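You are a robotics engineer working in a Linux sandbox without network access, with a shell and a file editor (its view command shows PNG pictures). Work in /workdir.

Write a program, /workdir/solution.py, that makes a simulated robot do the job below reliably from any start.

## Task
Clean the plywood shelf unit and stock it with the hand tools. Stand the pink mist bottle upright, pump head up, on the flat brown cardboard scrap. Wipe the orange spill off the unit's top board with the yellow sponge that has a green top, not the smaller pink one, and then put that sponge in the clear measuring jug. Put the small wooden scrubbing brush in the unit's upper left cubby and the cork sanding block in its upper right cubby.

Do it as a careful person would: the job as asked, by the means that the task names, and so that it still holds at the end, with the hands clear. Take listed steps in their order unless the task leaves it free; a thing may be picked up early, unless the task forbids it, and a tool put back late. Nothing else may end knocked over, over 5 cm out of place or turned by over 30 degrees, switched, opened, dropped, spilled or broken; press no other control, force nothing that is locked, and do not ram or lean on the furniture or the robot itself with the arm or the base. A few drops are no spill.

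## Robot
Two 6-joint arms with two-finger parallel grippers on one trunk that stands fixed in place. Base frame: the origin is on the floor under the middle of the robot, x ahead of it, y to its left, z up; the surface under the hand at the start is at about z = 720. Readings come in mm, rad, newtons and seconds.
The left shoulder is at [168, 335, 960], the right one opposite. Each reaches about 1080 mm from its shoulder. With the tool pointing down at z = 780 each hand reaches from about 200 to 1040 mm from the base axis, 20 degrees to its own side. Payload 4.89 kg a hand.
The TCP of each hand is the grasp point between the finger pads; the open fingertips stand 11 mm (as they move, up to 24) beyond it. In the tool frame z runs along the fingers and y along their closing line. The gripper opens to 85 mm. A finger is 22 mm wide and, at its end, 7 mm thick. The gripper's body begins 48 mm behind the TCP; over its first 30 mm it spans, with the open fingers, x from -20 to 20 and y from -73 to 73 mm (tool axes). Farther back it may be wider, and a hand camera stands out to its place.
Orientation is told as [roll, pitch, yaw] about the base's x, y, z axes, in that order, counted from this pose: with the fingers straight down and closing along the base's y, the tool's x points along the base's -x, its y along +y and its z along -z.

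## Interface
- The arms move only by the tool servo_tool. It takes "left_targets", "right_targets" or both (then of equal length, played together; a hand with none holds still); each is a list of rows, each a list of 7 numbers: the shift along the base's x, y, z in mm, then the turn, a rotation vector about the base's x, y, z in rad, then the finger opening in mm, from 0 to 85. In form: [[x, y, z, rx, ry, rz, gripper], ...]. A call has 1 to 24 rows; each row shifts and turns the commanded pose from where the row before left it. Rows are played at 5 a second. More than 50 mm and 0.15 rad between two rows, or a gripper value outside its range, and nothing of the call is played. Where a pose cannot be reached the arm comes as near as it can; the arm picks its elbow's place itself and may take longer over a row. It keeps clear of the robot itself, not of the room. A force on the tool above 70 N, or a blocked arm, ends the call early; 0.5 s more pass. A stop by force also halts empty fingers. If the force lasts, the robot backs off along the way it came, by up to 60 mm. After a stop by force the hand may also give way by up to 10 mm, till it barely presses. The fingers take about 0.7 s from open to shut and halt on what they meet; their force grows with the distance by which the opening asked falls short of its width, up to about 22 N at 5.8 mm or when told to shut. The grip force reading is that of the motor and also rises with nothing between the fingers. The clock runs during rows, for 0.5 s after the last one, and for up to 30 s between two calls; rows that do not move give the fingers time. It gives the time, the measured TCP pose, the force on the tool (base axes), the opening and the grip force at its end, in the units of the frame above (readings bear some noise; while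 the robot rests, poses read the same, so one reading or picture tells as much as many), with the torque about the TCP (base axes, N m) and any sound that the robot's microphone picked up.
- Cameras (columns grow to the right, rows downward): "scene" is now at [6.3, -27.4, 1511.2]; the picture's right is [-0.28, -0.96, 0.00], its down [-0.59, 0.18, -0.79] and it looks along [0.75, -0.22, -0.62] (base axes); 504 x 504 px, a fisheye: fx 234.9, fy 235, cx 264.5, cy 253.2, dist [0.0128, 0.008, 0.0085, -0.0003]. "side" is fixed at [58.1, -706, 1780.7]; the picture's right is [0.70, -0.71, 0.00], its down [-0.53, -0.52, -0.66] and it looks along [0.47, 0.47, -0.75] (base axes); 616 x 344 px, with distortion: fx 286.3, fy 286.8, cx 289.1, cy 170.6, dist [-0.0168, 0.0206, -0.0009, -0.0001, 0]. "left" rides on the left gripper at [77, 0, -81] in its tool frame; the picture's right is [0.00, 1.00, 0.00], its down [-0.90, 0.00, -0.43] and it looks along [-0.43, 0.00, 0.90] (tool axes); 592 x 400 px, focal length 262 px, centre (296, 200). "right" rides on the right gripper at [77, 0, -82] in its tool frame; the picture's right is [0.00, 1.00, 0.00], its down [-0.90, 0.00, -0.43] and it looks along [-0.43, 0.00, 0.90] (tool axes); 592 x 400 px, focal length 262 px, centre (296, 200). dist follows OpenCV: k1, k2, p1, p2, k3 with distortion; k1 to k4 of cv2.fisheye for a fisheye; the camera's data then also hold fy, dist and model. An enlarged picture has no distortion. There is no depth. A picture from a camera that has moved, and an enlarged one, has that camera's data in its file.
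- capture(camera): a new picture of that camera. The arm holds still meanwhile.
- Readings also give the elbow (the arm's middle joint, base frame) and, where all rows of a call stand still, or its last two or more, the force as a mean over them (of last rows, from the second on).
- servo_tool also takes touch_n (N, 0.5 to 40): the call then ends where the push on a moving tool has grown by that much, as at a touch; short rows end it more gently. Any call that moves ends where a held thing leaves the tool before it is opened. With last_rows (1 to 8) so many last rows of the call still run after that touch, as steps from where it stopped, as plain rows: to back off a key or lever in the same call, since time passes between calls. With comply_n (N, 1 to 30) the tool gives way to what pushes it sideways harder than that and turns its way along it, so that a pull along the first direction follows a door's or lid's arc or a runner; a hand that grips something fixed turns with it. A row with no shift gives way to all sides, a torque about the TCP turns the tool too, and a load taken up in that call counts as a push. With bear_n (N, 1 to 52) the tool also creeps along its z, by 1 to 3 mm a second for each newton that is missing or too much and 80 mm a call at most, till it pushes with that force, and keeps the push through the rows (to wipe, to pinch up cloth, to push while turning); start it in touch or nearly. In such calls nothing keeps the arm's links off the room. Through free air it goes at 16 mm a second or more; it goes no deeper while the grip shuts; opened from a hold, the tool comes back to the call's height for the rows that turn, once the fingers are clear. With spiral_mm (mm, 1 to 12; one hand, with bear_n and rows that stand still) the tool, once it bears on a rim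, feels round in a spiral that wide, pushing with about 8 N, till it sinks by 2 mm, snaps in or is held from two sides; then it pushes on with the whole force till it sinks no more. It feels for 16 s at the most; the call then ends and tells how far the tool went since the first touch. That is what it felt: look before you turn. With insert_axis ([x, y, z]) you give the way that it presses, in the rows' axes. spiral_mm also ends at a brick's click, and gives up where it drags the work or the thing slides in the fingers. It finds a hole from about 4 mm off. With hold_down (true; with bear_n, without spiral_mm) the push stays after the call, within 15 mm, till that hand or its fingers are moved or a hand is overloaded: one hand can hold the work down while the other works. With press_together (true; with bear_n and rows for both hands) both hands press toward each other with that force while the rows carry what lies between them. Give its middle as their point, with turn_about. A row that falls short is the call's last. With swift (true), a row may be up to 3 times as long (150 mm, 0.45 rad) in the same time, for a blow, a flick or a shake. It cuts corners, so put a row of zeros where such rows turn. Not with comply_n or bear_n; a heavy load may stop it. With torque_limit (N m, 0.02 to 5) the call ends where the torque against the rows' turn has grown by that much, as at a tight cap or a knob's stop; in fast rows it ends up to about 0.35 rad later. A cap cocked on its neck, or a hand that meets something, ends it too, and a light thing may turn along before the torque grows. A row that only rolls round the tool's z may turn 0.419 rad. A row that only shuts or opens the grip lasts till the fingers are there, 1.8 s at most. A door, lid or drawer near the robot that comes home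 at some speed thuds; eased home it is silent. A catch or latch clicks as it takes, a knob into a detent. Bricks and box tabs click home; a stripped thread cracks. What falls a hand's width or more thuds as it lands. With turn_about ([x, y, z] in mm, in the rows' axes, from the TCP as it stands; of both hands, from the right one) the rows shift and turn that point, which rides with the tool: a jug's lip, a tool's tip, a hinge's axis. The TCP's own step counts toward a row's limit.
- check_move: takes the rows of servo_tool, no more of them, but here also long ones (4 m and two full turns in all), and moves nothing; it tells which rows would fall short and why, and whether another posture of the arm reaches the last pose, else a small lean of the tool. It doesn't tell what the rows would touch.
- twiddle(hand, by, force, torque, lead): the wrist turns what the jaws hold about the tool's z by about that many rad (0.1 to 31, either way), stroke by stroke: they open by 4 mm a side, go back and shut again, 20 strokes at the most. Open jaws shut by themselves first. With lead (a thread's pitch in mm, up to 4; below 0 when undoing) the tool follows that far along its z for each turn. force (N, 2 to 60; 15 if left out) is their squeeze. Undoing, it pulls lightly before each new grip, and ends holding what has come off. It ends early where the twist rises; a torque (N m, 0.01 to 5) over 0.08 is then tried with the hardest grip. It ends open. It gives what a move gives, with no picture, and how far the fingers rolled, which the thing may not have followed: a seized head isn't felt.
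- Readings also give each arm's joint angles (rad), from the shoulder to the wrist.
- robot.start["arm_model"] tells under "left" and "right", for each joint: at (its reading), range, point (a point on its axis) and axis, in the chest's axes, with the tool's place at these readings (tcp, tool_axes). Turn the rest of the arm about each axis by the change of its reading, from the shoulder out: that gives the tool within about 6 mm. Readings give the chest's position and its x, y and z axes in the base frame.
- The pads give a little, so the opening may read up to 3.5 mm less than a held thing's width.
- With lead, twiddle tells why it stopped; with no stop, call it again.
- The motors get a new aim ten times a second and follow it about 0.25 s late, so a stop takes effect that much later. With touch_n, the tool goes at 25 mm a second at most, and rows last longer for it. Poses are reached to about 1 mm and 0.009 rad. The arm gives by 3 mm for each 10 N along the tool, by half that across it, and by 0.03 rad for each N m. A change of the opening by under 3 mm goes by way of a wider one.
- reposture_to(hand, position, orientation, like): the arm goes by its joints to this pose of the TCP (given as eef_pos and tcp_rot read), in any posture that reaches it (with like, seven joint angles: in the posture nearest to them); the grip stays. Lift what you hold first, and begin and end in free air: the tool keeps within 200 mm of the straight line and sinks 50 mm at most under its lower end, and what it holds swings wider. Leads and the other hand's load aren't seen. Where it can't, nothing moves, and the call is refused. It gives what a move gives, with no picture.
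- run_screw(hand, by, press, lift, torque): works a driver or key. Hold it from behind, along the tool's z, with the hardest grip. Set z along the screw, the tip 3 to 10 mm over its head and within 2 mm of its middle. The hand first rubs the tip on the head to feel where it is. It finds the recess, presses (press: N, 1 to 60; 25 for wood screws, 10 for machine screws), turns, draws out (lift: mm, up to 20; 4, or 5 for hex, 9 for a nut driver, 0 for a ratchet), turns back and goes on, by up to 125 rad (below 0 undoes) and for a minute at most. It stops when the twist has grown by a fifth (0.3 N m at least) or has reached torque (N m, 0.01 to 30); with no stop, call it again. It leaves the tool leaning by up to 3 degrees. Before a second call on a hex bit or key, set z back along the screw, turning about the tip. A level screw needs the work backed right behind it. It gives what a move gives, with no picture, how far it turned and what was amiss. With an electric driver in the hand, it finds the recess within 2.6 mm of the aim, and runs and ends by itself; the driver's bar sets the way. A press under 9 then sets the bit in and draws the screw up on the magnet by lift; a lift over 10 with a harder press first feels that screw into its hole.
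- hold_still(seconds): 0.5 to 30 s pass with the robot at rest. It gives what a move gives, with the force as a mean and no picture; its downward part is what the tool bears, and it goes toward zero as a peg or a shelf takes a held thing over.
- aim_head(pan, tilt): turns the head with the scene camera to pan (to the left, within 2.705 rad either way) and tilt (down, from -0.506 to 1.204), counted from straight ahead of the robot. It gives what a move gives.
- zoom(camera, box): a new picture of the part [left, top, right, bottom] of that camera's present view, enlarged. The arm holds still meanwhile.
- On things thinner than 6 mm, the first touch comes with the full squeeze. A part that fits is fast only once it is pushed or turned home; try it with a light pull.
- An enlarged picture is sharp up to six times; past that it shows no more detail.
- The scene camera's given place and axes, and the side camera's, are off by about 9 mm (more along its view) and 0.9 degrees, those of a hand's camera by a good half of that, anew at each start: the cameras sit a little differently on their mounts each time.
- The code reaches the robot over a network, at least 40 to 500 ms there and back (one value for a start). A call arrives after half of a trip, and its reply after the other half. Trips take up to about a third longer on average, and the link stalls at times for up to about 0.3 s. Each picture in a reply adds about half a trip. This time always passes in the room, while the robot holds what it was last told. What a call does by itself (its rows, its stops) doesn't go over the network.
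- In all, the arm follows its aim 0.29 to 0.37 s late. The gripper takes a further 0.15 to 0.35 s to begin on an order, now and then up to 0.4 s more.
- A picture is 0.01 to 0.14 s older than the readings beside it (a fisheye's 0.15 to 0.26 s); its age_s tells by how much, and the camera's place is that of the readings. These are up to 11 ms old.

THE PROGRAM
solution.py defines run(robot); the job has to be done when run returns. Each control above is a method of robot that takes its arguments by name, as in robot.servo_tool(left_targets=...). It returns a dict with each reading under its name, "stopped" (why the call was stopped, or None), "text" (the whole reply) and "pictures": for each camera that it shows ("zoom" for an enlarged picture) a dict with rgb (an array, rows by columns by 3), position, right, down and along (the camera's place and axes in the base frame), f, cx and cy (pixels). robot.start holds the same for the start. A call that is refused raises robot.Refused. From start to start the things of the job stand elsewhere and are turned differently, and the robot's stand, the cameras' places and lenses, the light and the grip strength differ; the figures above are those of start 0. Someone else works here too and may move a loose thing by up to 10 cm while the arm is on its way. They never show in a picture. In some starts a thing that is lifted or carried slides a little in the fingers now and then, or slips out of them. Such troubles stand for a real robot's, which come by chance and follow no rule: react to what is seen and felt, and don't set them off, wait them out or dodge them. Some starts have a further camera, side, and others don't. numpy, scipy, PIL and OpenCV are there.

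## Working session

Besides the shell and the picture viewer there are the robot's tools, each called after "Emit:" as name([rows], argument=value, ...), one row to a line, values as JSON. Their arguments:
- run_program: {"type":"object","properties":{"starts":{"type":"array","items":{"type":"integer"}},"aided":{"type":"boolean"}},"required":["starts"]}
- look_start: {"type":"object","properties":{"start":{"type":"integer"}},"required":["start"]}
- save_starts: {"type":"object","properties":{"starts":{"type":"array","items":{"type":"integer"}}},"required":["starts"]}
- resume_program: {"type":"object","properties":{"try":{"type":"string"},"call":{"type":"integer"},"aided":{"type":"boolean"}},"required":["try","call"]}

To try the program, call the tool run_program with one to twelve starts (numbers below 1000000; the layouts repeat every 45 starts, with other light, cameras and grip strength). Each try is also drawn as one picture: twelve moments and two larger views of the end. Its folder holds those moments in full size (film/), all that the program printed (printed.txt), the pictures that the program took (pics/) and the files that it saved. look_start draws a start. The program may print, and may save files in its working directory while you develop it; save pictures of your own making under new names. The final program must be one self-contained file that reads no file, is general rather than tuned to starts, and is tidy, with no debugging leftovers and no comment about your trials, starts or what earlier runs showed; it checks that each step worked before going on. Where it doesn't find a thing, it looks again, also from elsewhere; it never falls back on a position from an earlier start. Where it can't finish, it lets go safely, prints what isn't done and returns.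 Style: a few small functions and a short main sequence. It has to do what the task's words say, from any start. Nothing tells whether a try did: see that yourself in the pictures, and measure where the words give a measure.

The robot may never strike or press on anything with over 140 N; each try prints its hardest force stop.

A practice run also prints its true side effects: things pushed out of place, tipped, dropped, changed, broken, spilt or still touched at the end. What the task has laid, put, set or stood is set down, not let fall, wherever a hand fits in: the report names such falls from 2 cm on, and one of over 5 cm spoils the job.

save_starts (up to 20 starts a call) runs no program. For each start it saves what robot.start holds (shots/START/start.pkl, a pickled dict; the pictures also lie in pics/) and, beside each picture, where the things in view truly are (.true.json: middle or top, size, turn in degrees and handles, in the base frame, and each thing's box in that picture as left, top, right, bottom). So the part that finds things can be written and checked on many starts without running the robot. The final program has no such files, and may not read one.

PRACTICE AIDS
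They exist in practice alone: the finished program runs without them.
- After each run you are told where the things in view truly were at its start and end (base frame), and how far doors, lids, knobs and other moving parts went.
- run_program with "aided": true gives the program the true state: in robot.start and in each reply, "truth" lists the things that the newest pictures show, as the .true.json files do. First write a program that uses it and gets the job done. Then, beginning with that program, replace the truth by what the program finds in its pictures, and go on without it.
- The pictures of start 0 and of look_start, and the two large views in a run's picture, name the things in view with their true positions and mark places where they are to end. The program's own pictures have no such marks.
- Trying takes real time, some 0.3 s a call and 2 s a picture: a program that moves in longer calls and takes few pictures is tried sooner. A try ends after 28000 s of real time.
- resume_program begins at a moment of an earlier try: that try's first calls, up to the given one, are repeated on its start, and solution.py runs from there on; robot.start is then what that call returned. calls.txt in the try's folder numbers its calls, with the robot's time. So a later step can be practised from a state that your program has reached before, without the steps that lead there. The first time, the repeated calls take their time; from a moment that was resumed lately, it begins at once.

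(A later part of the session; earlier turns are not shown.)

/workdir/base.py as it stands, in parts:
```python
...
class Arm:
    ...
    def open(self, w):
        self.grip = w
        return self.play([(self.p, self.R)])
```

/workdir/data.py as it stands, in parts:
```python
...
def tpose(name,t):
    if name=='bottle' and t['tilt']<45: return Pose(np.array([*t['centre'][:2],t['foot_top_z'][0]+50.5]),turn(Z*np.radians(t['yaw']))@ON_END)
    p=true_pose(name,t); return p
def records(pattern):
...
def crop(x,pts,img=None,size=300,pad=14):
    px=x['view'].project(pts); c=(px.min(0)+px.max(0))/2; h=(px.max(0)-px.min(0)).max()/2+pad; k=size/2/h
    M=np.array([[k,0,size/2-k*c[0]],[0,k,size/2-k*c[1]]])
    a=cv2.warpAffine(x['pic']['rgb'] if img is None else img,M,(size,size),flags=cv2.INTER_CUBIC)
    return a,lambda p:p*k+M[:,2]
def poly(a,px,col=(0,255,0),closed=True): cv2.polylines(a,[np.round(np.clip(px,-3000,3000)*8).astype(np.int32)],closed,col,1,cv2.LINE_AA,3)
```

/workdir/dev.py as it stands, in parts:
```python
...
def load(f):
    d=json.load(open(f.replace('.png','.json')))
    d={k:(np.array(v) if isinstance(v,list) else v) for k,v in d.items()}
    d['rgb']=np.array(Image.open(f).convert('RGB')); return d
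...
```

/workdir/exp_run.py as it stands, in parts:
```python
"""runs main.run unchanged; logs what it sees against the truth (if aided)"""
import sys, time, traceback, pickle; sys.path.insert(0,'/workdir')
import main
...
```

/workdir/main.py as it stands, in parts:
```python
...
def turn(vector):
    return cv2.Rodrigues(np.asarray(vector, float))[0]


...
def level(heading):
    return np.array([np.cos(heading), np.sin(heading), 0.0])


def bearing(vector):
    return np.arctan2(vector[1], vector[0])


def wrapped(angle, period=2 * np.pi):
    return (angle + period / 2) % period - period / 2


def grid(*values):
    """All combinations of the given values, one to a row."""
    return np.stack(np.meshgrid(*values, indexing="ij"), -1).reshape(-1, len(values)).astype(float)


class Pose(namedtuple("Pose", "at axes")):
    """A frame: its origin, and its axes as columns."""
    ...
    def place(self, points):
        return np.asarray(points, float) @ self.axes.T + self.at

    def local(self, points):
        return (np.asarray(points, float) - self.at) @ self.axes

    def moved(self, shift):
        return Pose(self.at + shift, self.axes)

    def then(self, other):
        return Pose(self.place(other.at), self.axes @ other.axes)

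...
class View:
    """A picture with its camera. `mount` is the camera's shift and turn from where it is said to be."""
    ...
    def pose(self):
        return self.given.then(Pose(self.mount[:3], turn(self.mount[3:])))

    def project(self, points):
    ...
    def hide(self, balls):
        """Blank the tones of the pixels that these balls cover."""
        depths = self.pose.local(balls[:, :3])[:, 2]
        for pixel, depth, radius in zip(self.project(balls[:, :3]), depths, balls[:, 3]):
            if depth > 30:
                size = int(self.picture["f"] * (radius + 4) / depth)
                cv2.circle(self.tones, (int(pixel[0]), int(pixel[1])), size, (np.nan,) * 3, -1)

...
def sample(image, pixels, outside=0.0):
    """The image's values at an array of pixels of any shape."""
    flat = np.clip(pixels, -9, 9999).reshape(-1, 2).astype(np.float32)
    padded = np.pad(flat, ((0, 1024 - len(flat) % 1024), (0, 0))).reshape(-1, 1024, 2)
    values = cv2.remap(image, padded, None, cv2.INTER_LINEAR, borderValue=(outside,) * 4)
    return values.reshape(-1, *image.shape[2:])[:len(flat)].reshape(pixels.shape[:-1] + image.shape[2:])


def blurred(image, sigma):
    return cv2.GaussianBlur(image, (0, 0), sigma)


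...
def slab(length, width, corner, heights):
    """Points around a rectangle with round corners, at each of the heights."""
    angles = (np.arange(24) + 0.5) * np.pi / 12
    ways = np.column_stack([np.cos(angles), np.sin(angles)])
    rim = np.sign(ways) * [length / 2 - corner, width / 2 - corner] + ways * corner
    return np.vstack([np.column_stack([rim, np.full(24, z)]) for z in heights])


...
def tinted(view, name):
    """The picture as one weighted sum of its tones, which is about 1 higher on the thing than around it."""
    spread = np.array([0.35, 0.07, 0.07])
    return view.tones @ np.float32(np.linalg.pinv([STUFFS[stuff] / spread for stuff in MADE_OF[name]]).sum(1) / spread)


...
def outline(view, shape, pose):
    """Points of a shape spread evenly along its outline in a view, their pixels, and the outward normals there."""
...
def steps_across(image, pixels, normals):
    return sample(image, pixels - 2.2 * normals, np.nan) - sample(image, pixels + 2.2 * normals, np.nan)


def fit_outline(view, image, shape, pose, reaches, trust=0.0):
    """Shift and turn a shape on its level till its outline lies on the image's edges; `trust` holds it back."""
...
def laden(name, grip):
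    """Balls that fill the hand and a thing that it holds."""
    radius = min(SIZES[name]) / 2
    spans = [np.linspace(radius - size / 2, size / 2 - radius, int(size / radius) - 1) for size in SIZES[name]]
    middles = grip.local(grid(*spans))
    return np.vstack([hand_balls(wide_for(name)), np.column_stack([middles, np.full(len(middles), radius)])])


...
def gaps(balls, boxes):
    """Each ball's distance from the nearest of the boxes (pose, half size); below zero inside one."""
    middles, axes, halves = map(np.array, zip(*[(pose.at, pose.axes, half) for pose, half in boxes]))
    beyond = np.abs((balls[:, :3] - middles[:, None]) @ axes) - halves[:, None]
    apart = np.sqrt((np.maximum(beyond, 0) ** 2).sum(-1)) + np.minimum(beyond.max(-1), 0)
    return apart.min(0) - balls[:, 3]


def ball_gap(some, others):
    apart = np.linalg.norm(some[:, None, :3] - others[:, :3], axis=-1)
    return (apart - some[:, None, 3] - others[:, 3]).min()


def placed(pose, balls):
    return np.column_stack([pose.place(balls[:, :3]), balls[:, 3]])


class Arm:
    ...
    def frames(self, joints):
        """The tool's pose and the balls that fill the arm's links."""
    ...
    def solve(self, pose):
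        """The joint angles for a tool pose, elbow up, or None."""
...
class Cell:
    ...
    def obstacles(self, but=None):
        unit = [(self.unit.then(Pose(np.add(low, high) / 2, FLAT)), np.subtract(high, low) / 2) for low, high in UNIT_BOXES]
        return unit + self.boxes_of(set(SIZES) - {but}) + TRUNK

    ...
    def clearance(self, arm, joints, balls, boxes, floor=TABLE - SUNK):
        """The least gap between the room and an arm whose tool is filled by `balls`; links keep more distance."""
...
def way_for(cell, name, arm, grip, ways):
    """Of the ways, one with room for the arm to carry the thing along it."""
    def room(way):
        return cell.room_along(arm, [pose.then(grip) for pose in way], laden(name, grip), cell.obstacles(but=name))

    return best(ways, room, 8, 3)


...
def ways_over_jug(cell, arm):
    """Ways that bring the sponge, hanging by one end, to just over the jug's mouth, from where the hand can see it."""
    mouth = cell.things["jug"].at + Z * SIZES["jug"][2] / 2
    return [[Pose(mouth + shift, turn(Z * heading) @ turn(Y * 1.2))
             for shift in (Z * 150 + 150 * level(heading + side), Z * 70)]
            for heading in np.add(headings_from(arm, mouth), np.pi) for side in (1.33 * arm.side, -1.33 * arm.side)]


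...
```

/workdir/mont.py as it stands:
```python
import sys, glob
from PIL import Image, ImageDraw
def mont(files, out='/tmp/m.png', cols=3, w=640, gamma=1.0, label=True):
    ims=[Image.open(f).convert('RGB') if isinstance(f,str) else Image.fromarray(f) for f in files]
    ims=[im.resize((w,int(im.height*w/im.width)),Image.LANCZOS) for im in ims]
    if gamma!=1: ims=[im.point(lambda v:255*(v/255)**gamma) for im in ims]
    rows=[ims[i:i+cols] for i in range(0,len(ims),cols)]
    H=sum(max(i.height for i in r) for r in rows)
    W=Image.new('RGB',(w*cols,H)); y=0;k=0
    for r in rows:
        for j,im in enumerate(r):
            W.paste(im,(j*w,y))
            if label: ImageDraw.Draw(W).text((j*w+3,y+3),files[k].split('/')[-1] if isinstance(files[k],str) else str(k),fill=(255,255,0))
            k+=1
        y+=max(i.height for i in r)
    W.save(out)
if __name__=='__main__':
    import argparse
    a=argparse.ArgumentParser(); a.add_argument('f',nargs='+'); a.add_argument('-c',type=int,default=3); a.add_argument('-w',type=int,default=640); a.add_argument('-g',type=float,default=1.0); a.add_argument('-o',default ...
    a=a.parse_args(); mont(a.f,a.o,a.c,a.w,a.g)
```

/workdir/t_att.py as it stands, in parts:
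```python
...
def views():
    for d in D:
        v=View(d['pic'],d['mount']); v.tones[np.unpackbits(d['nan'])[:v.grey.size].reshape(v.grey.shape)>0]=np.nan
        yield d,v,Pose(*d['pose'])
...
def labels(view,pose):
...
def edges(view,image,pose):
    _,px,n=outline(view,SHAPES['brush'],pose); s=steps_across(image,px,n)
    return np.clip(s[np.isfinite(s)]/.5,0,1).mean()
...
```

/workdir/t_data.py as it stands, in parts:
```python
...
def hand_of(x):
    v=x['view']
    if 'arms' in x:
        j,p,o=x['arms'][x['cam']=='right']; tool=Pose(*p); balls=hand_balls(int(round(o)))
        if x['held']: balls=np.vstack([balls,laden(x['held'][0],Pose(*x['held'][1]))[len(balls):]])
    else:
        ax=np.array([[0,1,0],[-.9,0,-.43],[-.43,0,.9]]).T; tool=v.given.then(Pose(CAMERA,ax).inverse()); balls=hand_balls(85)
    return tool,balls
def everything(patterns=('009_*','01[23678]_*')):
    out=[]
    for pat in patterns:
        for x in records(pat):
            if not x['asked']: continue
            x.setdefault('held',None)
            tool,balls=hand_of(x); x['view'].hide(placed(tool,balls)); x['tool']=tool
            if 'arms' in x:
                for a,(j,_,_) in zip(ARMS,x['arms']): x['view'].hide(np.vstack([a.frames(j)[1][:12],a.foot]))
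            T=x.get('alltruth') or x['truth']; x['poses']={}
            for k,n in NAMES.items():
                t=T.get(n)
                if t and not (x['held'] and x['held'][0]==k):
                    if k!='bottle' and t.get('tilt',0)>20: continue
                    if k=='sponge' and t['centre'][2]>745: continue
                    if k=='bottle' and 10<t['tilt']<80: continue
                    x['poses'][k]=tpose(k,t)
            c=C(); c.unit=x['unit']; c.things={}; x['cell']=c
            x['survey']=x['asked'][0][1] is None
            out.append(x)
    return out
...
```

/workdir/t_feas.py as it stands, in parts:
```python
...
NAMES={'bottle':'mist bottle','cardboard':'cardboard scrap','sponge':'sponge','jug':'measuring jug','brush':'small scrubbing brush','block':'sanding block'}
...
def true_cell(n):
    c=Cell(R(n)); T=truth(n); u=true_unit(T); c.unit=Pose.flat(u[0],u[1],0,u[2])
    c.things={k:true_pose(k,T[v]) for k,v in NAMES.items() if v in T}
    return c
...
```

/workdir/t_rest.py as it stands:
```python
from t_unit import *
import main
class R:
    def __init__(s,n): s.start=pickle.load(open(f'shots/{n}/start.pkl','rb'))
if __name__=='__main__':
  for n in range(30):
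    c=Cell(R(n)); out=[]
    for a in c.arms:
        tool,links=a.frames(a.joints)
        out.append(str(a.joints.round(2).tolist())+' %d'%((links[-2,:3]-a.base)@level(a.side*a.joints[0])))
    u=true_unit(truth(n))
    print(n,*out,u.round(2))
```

```bash
cd /workdir; cat > /tmp/t3.py <<'EOF'
import sys; sys.path.insert(0,'/workdir')
from t_att import *
import mont
ims=[]; M=[]
for d,v,p in views():
    im=tinted(v,'brush'); eye=p.local(v.pose.at); eye/=np.linalg.norm(eye)
    if d['tilt']>100:
        for q0 in (Pose(p.at,p.axes@turn(X*np.pi)),):
            q=fit_outline(v,im,SHAPES['brush'],q0,(12,6,3),.5); print(d['id'],edges(v,im,q).round(2),(q.at-p.at).round(),labels(v,q).round(2))
            x=dict(view=v,pic=d['pic']); a,f=crop(x,q.place(SHAPES['brush']),img=np.clip(np.nan_to_num(im)*120+200,0,255).astype(np.uint8)[...,None].repeat(3,2)); poly(a,f(outline(v,SHAPES['brush'],q)[1])); ims.append(a)
    if abs(eye[1])>.3: continue
    p0=fit_outline(v,im,SHAPES['brush'],p,(12,6,3),.5); sc=[];ps=[]
    if edges(v,im,p0)<.5: continue
    for k in range(4):
        q=fit_outline(v,im,SHAPES['brush'],Pose(p0.at,p0.axes@turn(X*k*np.pi/2)),(20,12,6,3)); ps.append(q)
        sc.append((labels(v,q),edges(v,im,q)))
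    sc=np.array(sc); tot=sc[:,0]+.3*sc[:,1]
    if d['tilt']>20 or tot[0]-tot[1:].max()<.2: print(d['id'],d['tilt'],'far%.0f'%np.linalg.norm(p.at-v.pose.at),'z%.0f'%p.at[2],sc[:,0].round(2),sc[:,1].round(2),tot.argmax(),'m%.2f'%(np.sort(tot)[-1]-np.sort(tot)[-2]),'e%.0f'%np.linalg.norm(ps[tot.argmax()].at-p.at))
    else: M.append(tot[0]-tot[1:].max())
print(len(M),np.percentile(M,[10,50]))
mont.mont(ims,cols=5,w=300)
EOF
OMP_NUM_THREADS=1 python -W ignore /tmp/t3.py
```

```text
018/53:4 0 far638 z737 [0.9  0.55 0.17 0.79] [0.99 0.93 1.   0.73] 0 m0.19 e1
020/45:77 90 far303 z738 [0.63 0.89 0.41 0.98] [0.67 0.96 0.72 0.96] 3 m0.09 e1
020/45:81 90 far262 z967 [0.64 0.85 0.36 0.81] [0.52 0.99 0.52 0.99] 1 m0.04 e15
020/56:33 0 far486 z737 [0.48 0.59 0.4  0.6 ] [0.55 0.4  0.61 0.41] 3 m0.01 e14
020/56:91 0 far239 z966 [0.9  0.6  0.17 0.8 ] [0.92 0.67 0.88 0.67] 0 m0.17 e1
020/56:104 0 far206 z966 [0.79 0.49 0.32 0.84] [0.7  0.53 0.67 0.53] 0 m0.00 e2
020/56:109 0 far684 z966 [0.96 0.84 0.47 0.42] [1.   0.78 1.   0.84] 0 m0.18 e2
020/56:119 0 far209 z966 [0.76 0.5  0.31 0.83] [0.71 0.53 0.69 0.53] 3 m0.01 e19
021/47:23 0 far474 z737 [0.91 0.81 0.21 0.53] [1.   0.75 1.   0.77] 0 m0.17 e1
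021/47:30 0 far582 z737 [0.93 0.81 0.15 0.53] [1.   0.85 1.   0.85] 0 m0.16 e1
021/47:72 0 far345 z737 [0.91 0.4  0.29 0.9 ] [0.89 0.85 0.8  0.86] 0 m0.02 e1
021/49:27 0 far663 z966 [0.95 0.52 0.43 0.83] [1.   0.78 1.   0.77] 0 m0.19 e3
021/51:40 0 far252 z966 [0.75 0.46 0.27 0.86] [0.79 0.61 0.7  0.59] 3 m0.04 e18
022/46:51 0 far642 z966 [0.93 0.43 0.38 0.83] [1.   0.85 1.   0.82] 0 m0.16 e1
022/47:18 0 far346 z737 [0.97 0.38 0.29 0.88] [0.93 0.85 0.77 0.81] 0 m0.12 e1
022/48:45 0 far194 z737 [0.67 0.61 0.26 0.48] [0.75 0.45 0.44 0.37] 0 m0.16 e3
022/52:37 1.0 [-0.  1.  0.] 0.74
022/52:37 180 far534 z737 [0.49 0.47 0.75 0.1 ] [1.   0.72 1.   0.72] 2 m0.26 e1
022/52:38 0.91 [-1. -0.  0.] 0.78
022/52:38 180 far324 z737 [0.19 0.51 0.77 0.38] [0.86 0.5  0.91 0.5 ] 2 m0.39 e1
022/52:39 1.0 [-1.  0.  0.] 0.66
022/52:39 180 far522 z737 [0.46 0.51 0.66 0.14] [1.  0.6 1.  0.6] 2 m0.20 e1
022/52:41 1.0 [-0.  0.  0.] 0.67
022/52:41 180 far522 z737 [0.44 0.48 0.68 0.16] [1.   0.59 1.   0.6 ] 2 m0.23 e1
022/52:44 0.89 [-1.  0.  0.] 0.81
022/52:44 180 far321 z737 [0.1  0.44 0.81 0.32] [0.85 0.5  0.89 0.44] 2 m0.49 e1
022/57:48 0 far683 z966 [0.96 0.85 0.41 0.44] [1.   0.8  1.   0.91] 0 m0.17 e1
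90 [0.33527088 0.53214573]
```

View /tmp/m.png

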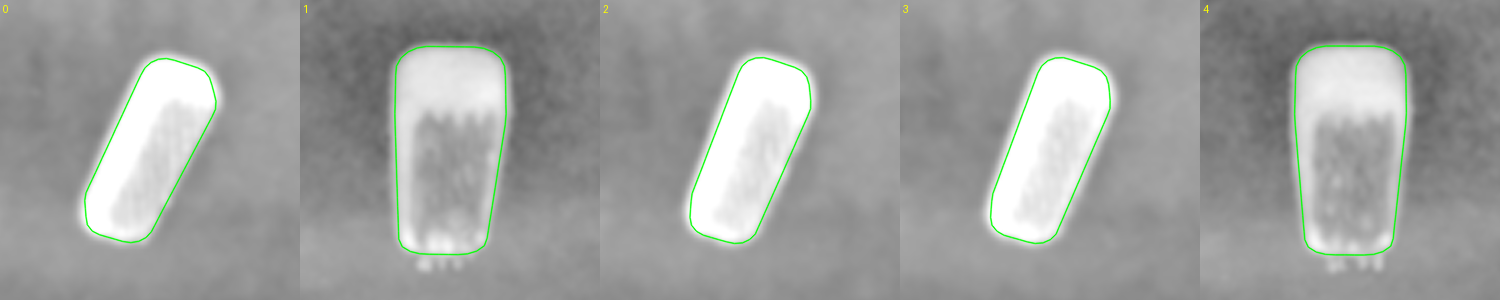

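```bash
cd /workdir; cat > /tmp/t4.py <<'EOF'
import sys; sys.path.insert(0,'/workdir')
from t_att import views, edges
from data import *
BRISTLES=slab(78,25,4,[-16,-2])
def covered(view, points):
    corners = cv2.convexHull(np.round(view.project(points) * 8).astype(np.int32))
    return cv2.fillConvexPoly(np.zeros(view.grey.shape, np.uint8), corners, 1, shift=3) > 0
def rolled(view,pose):
    near=covered(view,pose.place(slab(130,80,40,[-17,17])))&np.isfinite(view.tones[...,0])
    pale,redder,yellower=(view.tones[near]-np.median(view.tones[near],axis=0)).T
    tan=np.clip((redder+yellower)/np.percentile(redder+yellower,96)*3.3-1.1,0,1)
    def merit(pose):
        back,bristles=(covered(view,pose.place(shape))[near] for shape in (SHAPES['brush'],BRISTLES))
        back&=~(bristles&(pose.local(view.pose.at)[2]<0))
        white=(np.clip(pale/.5,0,1)*(1-tan))[bristles&~back]
        return tan[back].sum()/np.maximum(tan,back).sum(),white.sum()/(len(white)+.2*back.sum())
    im=tinted(view,'brush')
    ps=[fit_outline(view,im,SHAPES['brush'],Pose(pose.at,pose.axes@turn(X*k*np.pi/2)),(20,12,6,3)) for k in range(4)]
    return ps,np.array([merit(p) for p in ps])
M=[]
for d,v,p in views():
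    im=tinted(v,'brush'); eye=p.local(v.pose.at); eye/=np.linalg.norm(eye)
    p0=fit_outline(v,im,SHAPES['brush'],p,(12,6,3),.5)
    if edges(v,im,p0)<.5: continue
    ps,sc=rolled(v,p0); tot=sc[:,0]+.3*sc[:,1]
    if d['tilt']>20 or tot[0]-tot[1:].max()<(.12 if abs(eye[1])<.3 else -.03): print(d['id'],d['tilt'],'y%.2f far%.0f'%(eye[1],np.linalg.norm(p.at-v.pose.at)),'z%.0f'%p.at[2],sc[:,0].round(2),sc[:,1].round(2),tot.argmax(),'m%.2f'%(np.sort(tot)[-1]-np.sort(tot)[-2]),'e%.0f'%np.linalg.norm(ps[tot.argmax()].at-p.at))
    else: M.append(tot[0]-tot[1:].max())
print(len(M),np.percentile(M,[10,50]))
EOF
OMP_NUM_THREADS=1 python -W ignore /tmp/t4.py
```

```text
018/47:2 0 y-0.60 far534 z737 [0.91 0.89 0.4  0.5 ] [0.02 0.21 0.1  0.05] 1 m0.04 e11
018/47:3 0 y-0.41 far543 z737 [0.83 0.83 0.42 0.46] [0.02 0.25 0.22 0.03] 1 m0.06 e13
018/47:4 0 y-0.17 far679 z737 [0.84 0.67 0.41 0.47] [0.   0.17 0.19 0.01] 0 m0.12 e1
018/53:4 0 y0.22 far638 z737 [0.8  0.53 0.33 0.77] [0.   0.01 0.05 0.11] 3 m0.00 e10
018/57:3 0 y0.61 far540 z737 [0.61 0.25 0.51 0.64] [0.   0.06 0.46 0.25] 3 m0.06 e12
018/57:4 0 y0.74 far664 z737 [0.62 0.21 0.52 0.62] [0.01 0.1  0.41 0.12] 3 m0.01 e16
020/45:31 0 y0.68 far309 z737 [0.92 0.48 0.45 0.94] [0.   0.   0.06 0.05] 3 m0.04 e15
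020/45:76 90 y-0.54 far511 z738 [0.51 0.59 0.09 0.72] [0.13 0.   0.15 0.66] 3 m0.33 e1
020/45:77 90 y-0.02 far303 z738 [0.47 0.73 0.24 0.7 ] [0.   0.   0.26 0.66] 3 m0.16 e1
020/45:81 90 y-0.02 far262 z967 [0.49 0.86 0.2  0.83] [0.   0.28 0.04 0.1 ] 1 m0.09 e15
020/45:87 90 y-0.61 far335 z967 [0.46 0.47 0.13 0.84] [0.01 0.07 0.03 0.11] 3 m0.38 e2
020/45:114 90 y-0.64 far328 z967 [0.44 0.45 0.14 0.76] [0.05 0.05 0.16 0.2 ] 3 m0.36 e2
020/56:33 0 y0.06 far486 z737 [0.44 0.3  0.38 0.37] [0.   0.24 0.23 0.26] 2 m0.00 e16
020/56:91 0 y0.25 far239 z966 [0.9  0.57 0.38 0.83] [0.   0.   0.01 0.08] 0 m0.04 e1
020/56:104 0 y0.28 far206 z966 [0.88 0.52 0.46 0.85] [0.03 0.   0.02 0.1 ] 0 m0.01 e2
020/56:109 0 y-0.14 far684 z966 [0.85 0.76 0.51 0.49] [0.   0.08 0.   0.01] 0 m0.07 e2
020/56:119 0 y0.28 far209 z966 [0.87 0.52 0.47 0.84] [0.04 0.   0.01 0.08] 0 m0.01 e2
021/47:4 0 y-0.60 far535 z737 [0.91 0.89 0.4  0.5 ] [0.01 0.22 0.1  0.04] 1 m0.05 e10
021/47:23 0 y-0.25 far474 z737 [0.85 0.78 0.34 0.51] [0.   0.21 0.11 0.02] 0 m0.02 e1
021/47:24 0 y-0.30 far458 z737 [0.92 0.77 0.34 0.49] [0.   0.12 0.04 0.01] 0 m0.11 e1
021/47:30 0 y-0.27 far582 z737 [0.88 0.79 0.35 0.5 ] [0.01 0.16 0.07 0.05] 0 m0.05 e1
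021/47:72 0 y0.29 far345 z737 [0.84 0.46 0.39 0.76] [0.   0.06 0.04 0.02] 0 m0.07 e1
021/49:27 0 y0.12 far663 z966 [0.84 0.49 0.51 0.75] [0.   0.01 0.   0.08] 0 m0.07 e3
021/51:40 0 y0.29 far252 z966 [0.88 0.54 0.44 0.86] [0.   0.01 0.04 0.12] 3 m0.01 e18
022/46:51 0 y0.14 far642 z966 [0.86 0.5  0.48 0.79] [0.   0.01 0.   0.12] 0 m0.03 e1
022/47:4 0 y-0.60 far535 z737 [0.91 0.9  0.4  0.51] [0.01 0.23 0.1  0.05] 1 m0.06 e12
022/48:22 0 y-0.58 far381 z737 [0.92 0.94 0.42 0.51] [0.   0.04 0.04 0.  ] 1 m0.03 e14
022/48:23 0 y-0.55 far282 z737 [0.92 0.94 0.41 0.52] [0.   0.03 0.03 0.  ] 1 m0.03 e13
022/50:15 0 y0.32 far670 z737 [0.55 0.37 0.2  0.56] [0.   0.11 0.11 0.06] 3 m0.04 e13
022/50:17 0 y-0.61 far364 z737 [0.9  0.91 0.41 0.49] [0.   0.11 0.07 0.  ] 1 m0.04 e13
022/50:18 0 y-0.64 far257 z737 [0.87 0.88 0.41 0.47] [0.   0.12 0.12 0.02] 1 m0.05 e12
022/52:37 180 y-0.28 far534 z737 [0.45 0.38 0.69 0.13] [0.   0.24 0.75 0.08] 2 m0.47 e1
022/52:38 180 y-0.03 far324 z737 [0.48 0.38 0.72 0.28] [0.   0.29 0.51 0.19] 2 m0.40 e1
022/52:39 180 y-0.17 far522 z737 [0.47 0.39 0.6  0.19] [0.   0.29 0.68 0.05] 2 m0.32 e1
022/52:41 180 y-0.17 far522 z737 [0.45 0.36 0.6  0.17] [0.   0.28 0.72 0.09] 2 m0.37 e1
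022/52:44 180 y-0.00 far321 z737 [0.45 0.36 0.74 0.26] [0.   0.28 0.53 0.32] 2 m0.44 e1
022/54:40 0 y-0.14 far561 z966 [0.87 0.8  0.49 0.49] [0.   0.17 0.   0.02] 0 m0.01 e2
022/57:28 0 y0.29 far501 z737 [0.88 0.5  0.35 0.78] [0.   0.01 0.08 0.16] 0 m0.05 e2
022/57:48 0 y-0.14 far683 z966 [0.84 0.75 0.48 0.49] [0.   0.09 0.   0.01] 0 m0.06 e1
164 [0.01699747 0.22644149]
```

```bash
cd /workdir; grep -m1 "^132" runs/022_start48/log.txt; cat > /tmp/t5.py <<'EOF'
import sys; sys.path.insert(0,'/workdir')
from t_feas import *
for n in range(30):
    c=true_cell(n); out=[]
    for a in c.arms:
        grip=GRIPS['sponge'][0]; w=way_for(c,'sponge',a,grip,ways_over_jug(c,a))
        if w is None: continue
        p=w[-1].then(grip); p=p.moved(Z*(TABLE+130-p.at[2])); j=a.solve(p)
        if j is None: out.append('nosol'); continue
        tool,links=a.frames(j); hand=placed(tool,laden('sponge',grip)); bulk=np.vstack([hand[hand[:,3]>12],links[12:]])
        out.append('%s %.0f self%.0f,%.0f trunk%.0f out%.0f %s'%(a.name,c.clearance(a,j,laden('sponge',grip),c.obstacles(but='jug')),ball_gap(bulk[:-8], links[5:12]),ball_gap(bulk, np.vstack([links[:5], a.foot])),gaps(links,TRUNK).min(),(links[-2,:3]-a.base)@level(a.side*j[0]),j.round(2)))
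    if n in (1,2,3,4,5,7,9,10,12) or any(' -' in o[:9] for o in out): print(n,out)
EOF
OMP_NUM_THREADS=1 python -W ignore /tmp/t5.py
```

```text
132 323s     right hand out of reach, approached as far as the arm can: row 21 (row 21: the arm would meet the robot's body; short by 4.0 mm and 0.0 rad) 3
1 ['left 27 self89,264 trunk39 out867 [ 0.87  1.16  0.63  2.14  1.52 -0.14]', 'right 63 self91,145 trunk98 out390 [-0.3   0.2   2.37  2.91  1.46 -0.31]']
2 ['right 64 self92,133 trunk98 out375 [-0.49  0.18  2.41  2.92  1.46 -0.32]']
3 ['right -32 self100,-0 trunk98 out169 [-2.61 -0.61  2.83  2.29  1.23 -1.38]']
4 ['right 21 self93,53 trunk100 out271 [-2.02 -0.05  2.66  2.93  1.42 -0.44]']
5 ['left 62 self90,245 trunk98 out548 [ 0.09  0.48  1.94  2.76  1.49 -0.23]', 'right 61 self89,268 trunk98 out784 [ 0.63  0.92  1.11  2.38  1.51 -0.16]']
7 ['left 47 self92,79 trunk98 out306 [ 0.7   0.03  2.58  2.94  1.43 -0.39]', 'right 50 self91,147 trunk62 out392 [ 0.86  0.21  2.37  2.91  1.46 -0.31]']
9 ['right 20 self93,52 trunk98 out269 [-0.69 -0.06  2.67  2.93  1.42 -0.44]']
10 ['right 64 self92,102 trunk98 out336 [-0.62  0.1   2.51  2.94  1.44 -0.36]']
12 ['right -13 self94,19 trunk98 out220 [-0.83 -0.22  2.78  2.86  1.39 -0.52]']
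14 ['left 20 self100,264 trunk32 out778 [ 0.92  0.87  1.14  2.11  1.23 -1.29]', 'right -29 self95,3 trunk98 out194 [-0.38 -0.33  2.83  2.79  1.37 -0.58]']
22 ['left 6 self90,272 trunk18 out689 [ 0.95  0.72  1.49  2.56  1.51 -0.18]', 'right -7 self94,25 trunk98 out230 [-0.16 -0.18  2.75  2.88  1.4  -0.5 ]']
25 ['left 12 self100,262 trunk24 out832 [ 0.93  1.01  0.88  1.98  1.24 -1.27]', 'right -16 self94,16 trunk98 out215 [-0.48 -0.23  2.79  2.85  1.39 -0.53]']
```

```bash
cd /workdir; cat > /tmp/t6.py <<'EOF'
import sys; sys.path.insert(0,'/workdir')
from data import *
from t_data import hand_of
A={True:[],False:[]}; H=[]
for x in records('02[12]*'):
    T=x['alltruth']
    if NAMES['jug'] not in x['truth'] or x.get('tag'): continue
    jug=tpose('jug',T[NAMES['jug']]); v=x['view']; tool,balls=hand_of(x); v.hide(placed(tool,balls))
    px=outline(v,SHAPES['jug'],jug)[1]; far=np.linalg.norm(jug.at-v.pose.at)
    if np.isfinite(sample(v.tones,px,np.nan)).mean()<.95 or far>720 or v.pose.at[2]-jug.at[2]<.5*far: continue
    inside=T['sponge']['centre'][2]>760 and np.linalg.norm(np.subtract(T['sponge']['centre'],jug.at))<50
    tones = sample(v.tones, v.project(jug.place(grid(*[np.arange(-32, 33, 4)] * 2, np.arange(-64, 21, 6)))), np.nan)
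    around = np.nanmedian(sample(v.tones, v.project(jug.place(slab(220, 220, 110, [-72]))), np.nan), axis=0)
    _, r, y = (tones - around).T; g=y-r
    im=tinted(v,'jug'); q=fit_outline(v,im,SHAPES['jug'],jug,(12,6,3),.5); _,p2,n=outline(v,SHAPES['jug'],q)
    e=np.nanmean(np.clip(steps_across(im,p2,n)/.5,0,1))
    A[bool(inside)].append((*np.nanpercentile(g,[50,75,90]),e,np.linalg.norm(q.at-jug.at)))
    if not inside: H.append(dict(id=x['id'],pic=x['pic'],mount=v.mount,nan=np.packbits(np.isnan(v.tones[...,0])),pose=tuple(jug)))
for k in A:
    a=np.array(A[k]); print(k,len(a)); print(np.percentile(a,[0,5,25,50,95,100],axis=0).round(2).T)
pickle.dump(H,open('/tmp/jug.pkl','wb'))
EOF
OMP_NUM_THREADS=1 python -W ignore /tmp/t6.py
```

```text
True 23
[[0.12 0.13 0.25 0.28 0.73 0.75]
 [0.14 0.16 0.44 0.6  0.8  0.83]
 [0.17 0.2  0.57 0.72 0.86 0.87]
 [0.62 0.64 0.85 0.88 0.94 0.94]
 [0.11 0.35 0.84 1.19 2.12 2.23]]
False 32
[[-0.03 -0.01  0.01  0.02  0.06  0.08]
 [-0.01  0.    0.02  0.03  0.07  0.09]
 [-0.01  0.01  0.03  0.04  0.08  0.1 ]
 [ 0.71  0.77  0.81  0.85  0.96  0.97]
 [ 0.16  0.83  1.04  1.39  2.31  2.72]]
```

```bash
cd /workdir; cat > /tmp/t7.py <<'EOF'
import sys; sys.path.insert(0,'/workdir')
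from data import *
from t_data import hand_of
import os
if not os.path.exists('/tmp/jug2.pkl'):
    H=pickle.load(open('/tmp/jug.pkl','rb'))
    for x in records('01[2378]*'):
        if NAMES['jug'] not in x['truth']: continue
        x.setdefault('held',None); jug=tpose('jug',x['truth'][NAMES['jug']]); v=x['view']; tool,balls=hand_of(x); v.hide(placed(tool,balls))
        px=outline(v,SHAPES['jug'],jug)[1]; far=np.linalg.norm(jug.at-v.pose.at)
        if np.isfinite(sample(v.tones,px,np.nan)).mean()<.95 or far>720 or v.pose.at[2]-jug.at[2]<.5*far: continue
        H.append(dict(id=x['id'],pic=x['pic'],mount=v.mount,nan=np.packbits(np.isnan(v.tones[...,0])),pose=tuple(jug)))
    pickle.dump(H,open('/tmp/jug2.pkl','wb'))
H=pickle.load(open('/tmp/jug2.pkl','rb')); ims=[]; R=[]
for d in H:
    v=View(d['pic'],d['mount']); v.tones[np.unpackbits(d['nan'])[:v.grey.size].reshape(v.grey.shape)>0]=np.nan; p=Pose(*d['pose'])
    p=fit_outline(v,tinted(v,'jug'),SHAPES['jug'],p,(12,6,3),.5); p=Pose(p.at,d['pose'][1])
    image, per_mm = np.nan_to_num(tinted(v, "jug")), v.picture["f"] / np.linalg.norm(p.at - v.pose.at)
    image = np.clip(blurred(image, 2.2 * per_mm) - blurred(image, 7.7 * per_mm), -0.1, 0.2)
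    part=[(72, 0, 48), (82, 0, 48), (92, 0, 42), (95, 0, 25), (95, 0, 5), (95, 0, -15)]
    s=np.array([sample(image,v.project(Pose(p.at,turn(Z*np.radians(5*k))@p.axes).place(part))).mean() for k in range(72)])
    e=wrapped(5*s.argmax(),360); far=np.abs(wrapped(5*(np.arange(72)-s.argmax()),360))>25
    R.append((abs(e),s.max(),s.max()-s[far].max()))
    if abs(e)>15:
        print(d['id'],e,'best%.3f true%.3f margin%.3f'%(s.max(),s[[71,0,1]].max(),R[-1][2]),'rel%.0f'%np.degrees(wrapped(p.heading-bearing(p.at-v.pose.at))))
        a,f=crop(dict(view=v,pic=d['pic']),p.place(SHAPES['jug']),pad=30); poly(a,f(v.project(p.place(part))),closed=False); poly(a,f(v.project(Pose(p.at,turn(Z*np.radians(e))@p.axes).place(part))),(255,0,0),False); ims.append(a)
R=np.array(R); ok=R[:,0]<=15; print(len(R),np.percentile(R[ok,1],[0,10,25,50]).round(3),np.percentile(R[ok,2],[0,10,25,50]).round(3))
import mont; mont.mont(ims,cols=5,w=300)
EOF
OMP_NUM_THREADS=1 python -W ignore /tmp/t7.py
```

```text
021/51:4 80.0 best0.162 true0.134 margin0.028 rel-37
021/51:17 85.0 best0.108 true0.036 margin0.008 rel-32
022/46:5 -60.0 best0.109 true0.103 margin0.006 rel8
022/48:27 95.0 best0.110 true0.088 margin0.022 rel166
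022/48:32 105.0 best0.100 true0.094 margin0.006 rel167
022/48:37 100.0 best0.100 true0.097 margin0.003 rel167
022/55:30 -160.0 best0.146 true0.030 margin0.018 rel108
017/6:0 75.0 best0.149 true0.055 margin0.079 rel-34
018/58:2 75.0 best0.124 true0.029 margin0.052 rel-37
59 [0.083 0.105 0.129 0.152] [0.002 0.016 0.03  0.047]
```

View /tmp/m.png

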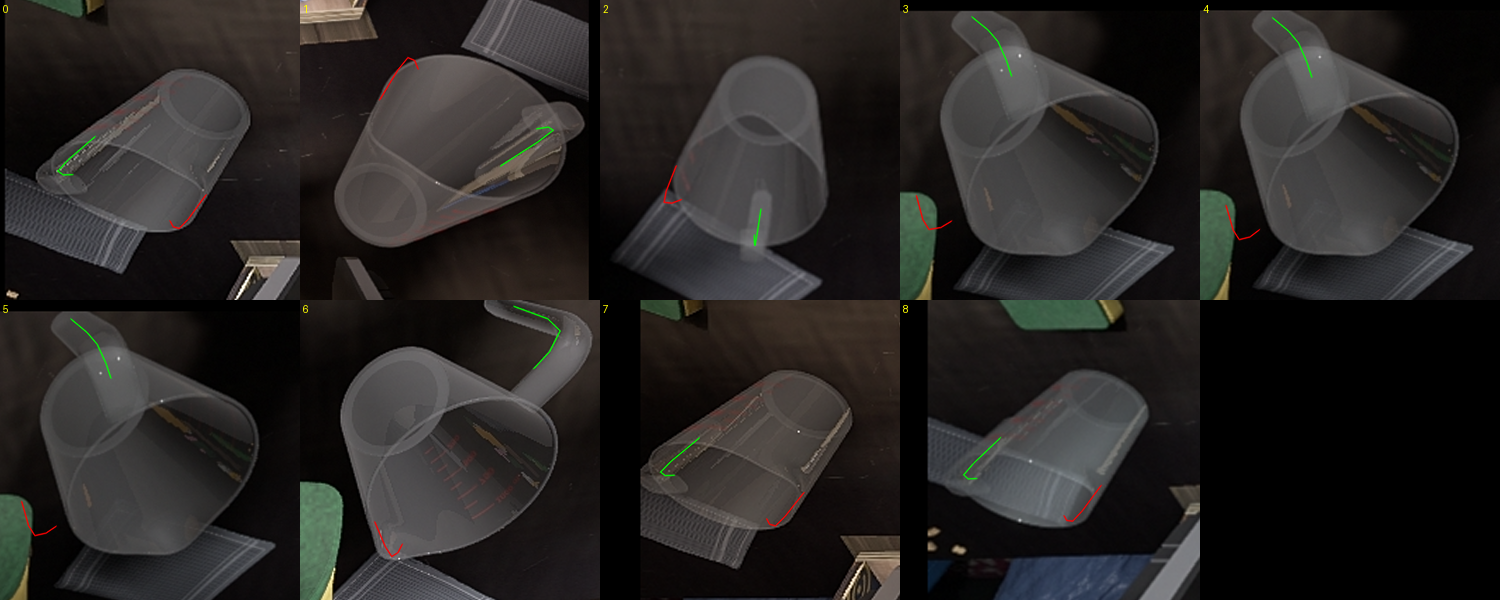

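```bash
cd /workdir && ls && wc -l parts/*.py && cat build.sh edit.py exp_run.py
```

```text
__pycache__
base.py
build.sh
data.py
dbg.py
dev.py
edit.py
exp_full.py
exp_run.py
exp_sponge.py
exp_survey.py
exp_views.py
exp_wipe.py
fake.py
lg.sh
main.py
mont.py
parts
pics
runs
shots
solution.py
start0
t_att.py
t_board.py
t_brush.py
t_cal.py
t_crop.py
t_data.py
t_feas.py
t_find.py
t_loc.py
t_ortho.py
t_replay.py
t_rest.py
t_self.py
t_show.py
t_unit.py
tab.py
tab2.py
   75 parts/00_head.py
   63 parts/10_view.py
  111 parts/20_unit.py
   57 parts/30_things.py
   85 parts/35_finding.py
  187 parts/40_arm.py
  182 parts/50_cell.py
  143 parts/60_seeing.py
  112 parts/70_plans.py
  157 parts/80_moves.py
  150 parts/90_job.py
 1322 total
#!/bin/bash
cd /workdir; python3 - <<'P'
import glob
open('main.py','w').write('\n\n'.join(open(f).read().rstrip()+'\n' for f in sorted(glob.glob('parts/*.py'))))
P
def sub(p,*pairs):
    p='/workdir/parts/'+p; s=open(p).read()
    for a,b in pairs:
        assert s.count(a)==1,(p,s.count(a),a)
        s=s.replace(a,b)
    open(p,'w').write(s)
"""runs main.run unchanged; logs what it sees against the truth (if aided)"""
import sys, time, traceback, pickle; sys.path.insert(0,'/workdir')
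import main
from main import *
from t_feas import true_pose, NAMES
LIMIT=330; LOG=[]; rec=[]; G={}
def log(*a): LOG.append('%3d %3.0fs '%(G['r'].n,G['r'].clock)+' '.join(map(str,a)))
class Spy:
    def __init__(s,robot): s._r=robot; s.start=robot.start; s.Refused=robot.Refused; s.n=0; s.clock=0; s.truth={}; s.now={}
    def __getattr__(s,name):
        f=getattr(s._r,name)
        def call(**kw):
            if s.n>LIMIT: raise RuntimeError('call limit')
            r=f(**kw); s.n+=1; s.clock=r.get('clock',s.clock)
            if r.get('truth') is not None:
                s.now={t['name']:t for t in r['truth']}
                for k,n in NAMES.items():
                    h=G['c'].holder()
                    if n in s.now and n in s.truth and G.get('last')!=k and np.linalg.norm(np.subtract(s.now[n]['centre'],s.truth[n]['centre']))>3: log('   TRUTH',k,s.truth[n]['centre'],'->',s.now[n]['centre'],s.now[n].get('tilt'))
                s.truth.update(s.now)
                h=G['c'].holder()
                if h and name=='servo_tool' and NAMES[h.held[0]] in s.now:
                    t=s.now[NAMES[h.held[0]]]; ax=Rotation.from_euler('xyz',r[h.name+'_tcp_rot']).as_matrix()@FINGERS_DOWN
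                    p=Pose(np.array(r[h.name+'_eef_pos']),ax).then(h.held[1].inverse()); d=p.local(t['centre'])
                    tl=t.get('tilt',0)-np.degrees(np.arccos(-p.axes[2,0] if h.held[0]=='bottle' else p.axes[2,2])) if 'tilt' in t else 0
                    if G.get('inhand') is None or np.abs(d-G['inhand']).max()>2.5: log('   INHAND',h.held[0],d.round().astype(int).tolist(),'tilt%+.0f'%tl,'z%.0f'%t['centre'][2]); G['inhand']=d
                elif not h: G['inhand']=None
            odd=[l for l in r['text'].split('\n') if l and not l.startswith(('clock','left_','right_','chest','head pan','left joints','right joints'))]
            if name=='servo_tool' and (odd or r['stopped']) and kw.get('touch_n') not in (4,7): log('   ',' / '.join(odd)[:160], kw.get('touch_n',''))
            return r
        return call
def wrap(name,fmt):
    f=getattr(main,name)
    def g(*a,**k):
        r=f(*a,**k); t=fmt(r,*a,**k)
        if t: log(name,t)
        return r
    setattr(main,name,g)
def off(name,p):
    t=G['r'].truth.get(NAMES[name])
    if p is None or t is None: return 'none' if p is None else 'u%s'%G['c'].unit.local(p.at).round().astype(int).tolist()
    c=np.array(t['centre']) if name!='jug' else true_pose(name,t).at
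    if name=='bottle' and t['tilt']<45: c=np.array([*c[:2],t['foot_top_z'][0]+50.5])
    d=(p.at-c).round().astype(int).tolist(); q=true_pose(name,t)
    return 'err%s %ddeg tilt%s'%(d,np.degrees(wrapped(p.heading-q.heading,2*np.pi if name in('jug','bottle') else np.pi)) if not stands(p) else 0,t.get('tilt',''))
def run(robot):
    robot=G['r']=Spy(robot)
    init=Cell.__init__; look=Cell.look
    def i2(c,r): G['c']=c; init(c,r)
    def l2(c,cam):
        v=look(c,cam); h=c.holder()
        if c.unit is not None and cam!='scene':
            rec.append(dict(pic=v.picture,cam=cam,truth=dict(robot.now),alltruth=dict(robot.truth),asked=[],held=h and (h.held[0],tuple(h.held[1]),tuple(h.pose)),
                arms=[(a.joints,tuple(a.pose),a.opening) for a in c.arms],n=robot.n,things={k:tuple(p) for k,p in c.things.items()}))
        return v
    Cell.__init__=i2; Cell.look=l2
    def loc(r,c,name,view,expected=None):
        rec[-1]['asked'].append((name,expected and tuple(expected)))
        if sys._getframe(2).f_code.co_name=='look_again' or r is not None and (expected is None or shift_of(name,expected,r)>15):
            return '#%d %s %s%s %s'%(len(rec)-1,name,'new' if expected is None else 'shift%.0f'%shift_of(name,expected,r) if r else '', ' s%.2f'%agreement(view,tinted(view,name),name,r or expected),off(name,r))
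    wrap('locate',loc)
    wrap('spill_in',lambda r,*a:'#%d %s'%(len(rec)-1,None if r is None else (len(r),r.min(0).tolist(),r.max(0).tolist()) if len(r) else 'clean'))
    wrap('green_in_jug',lambda r,*a:'#%d %s'%(len(rec)-1,r))
    def gr(r,c,name,arm,grip,face):
        if r: G['last']=name
        return '%s %s lean%.0f%s -> %s %.0fmm %.0fN'%(name,arm.name,np.degrees(np.arccos(-grip.axes[2,2])),'o' if grip.axes[2,0]>0 else '',r,arm.opening,arm.squeeze)
    wrap('grasp',gr)
    sg=Arm.set_grip
    def s2(arm,opening):
        if opening in (0,22,74): G['c'].look(arm.name); rec[-1]['tag']='pre%d'%opening
        sg(arm,opening)
    Arm.set_grip=s2
    td=main.touch_down
    def t2(arm,force):
        z=arm.pose.at[2]; td(arm,force); log('touch_down after %.0fmm %.0fmm'%(z-arm.pose.at[2],arm.opening))
    main.touch_down=t2
    wrap('achieve',lambda r,c,act,d:'%s %s'%(getattr(act,'__name__',None) or act.keywords['name'],r))
    main.print=lambda *a:(log('PRINT',*a),print(robot.n,*a))
    try: main.run(robot)
    except Exception: print(traceback.format_exc()[-400:] if robot.n<=LIMIT else 'LIMIT')
    open('log.txt','w').write('\n'.join(LOG)+'\n')
    pickle.dump(dict(rec=rec,mounts=G['c'].mounts,unit=tuple(G['c'].unit)),open('rec.pkl','wb'))
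```

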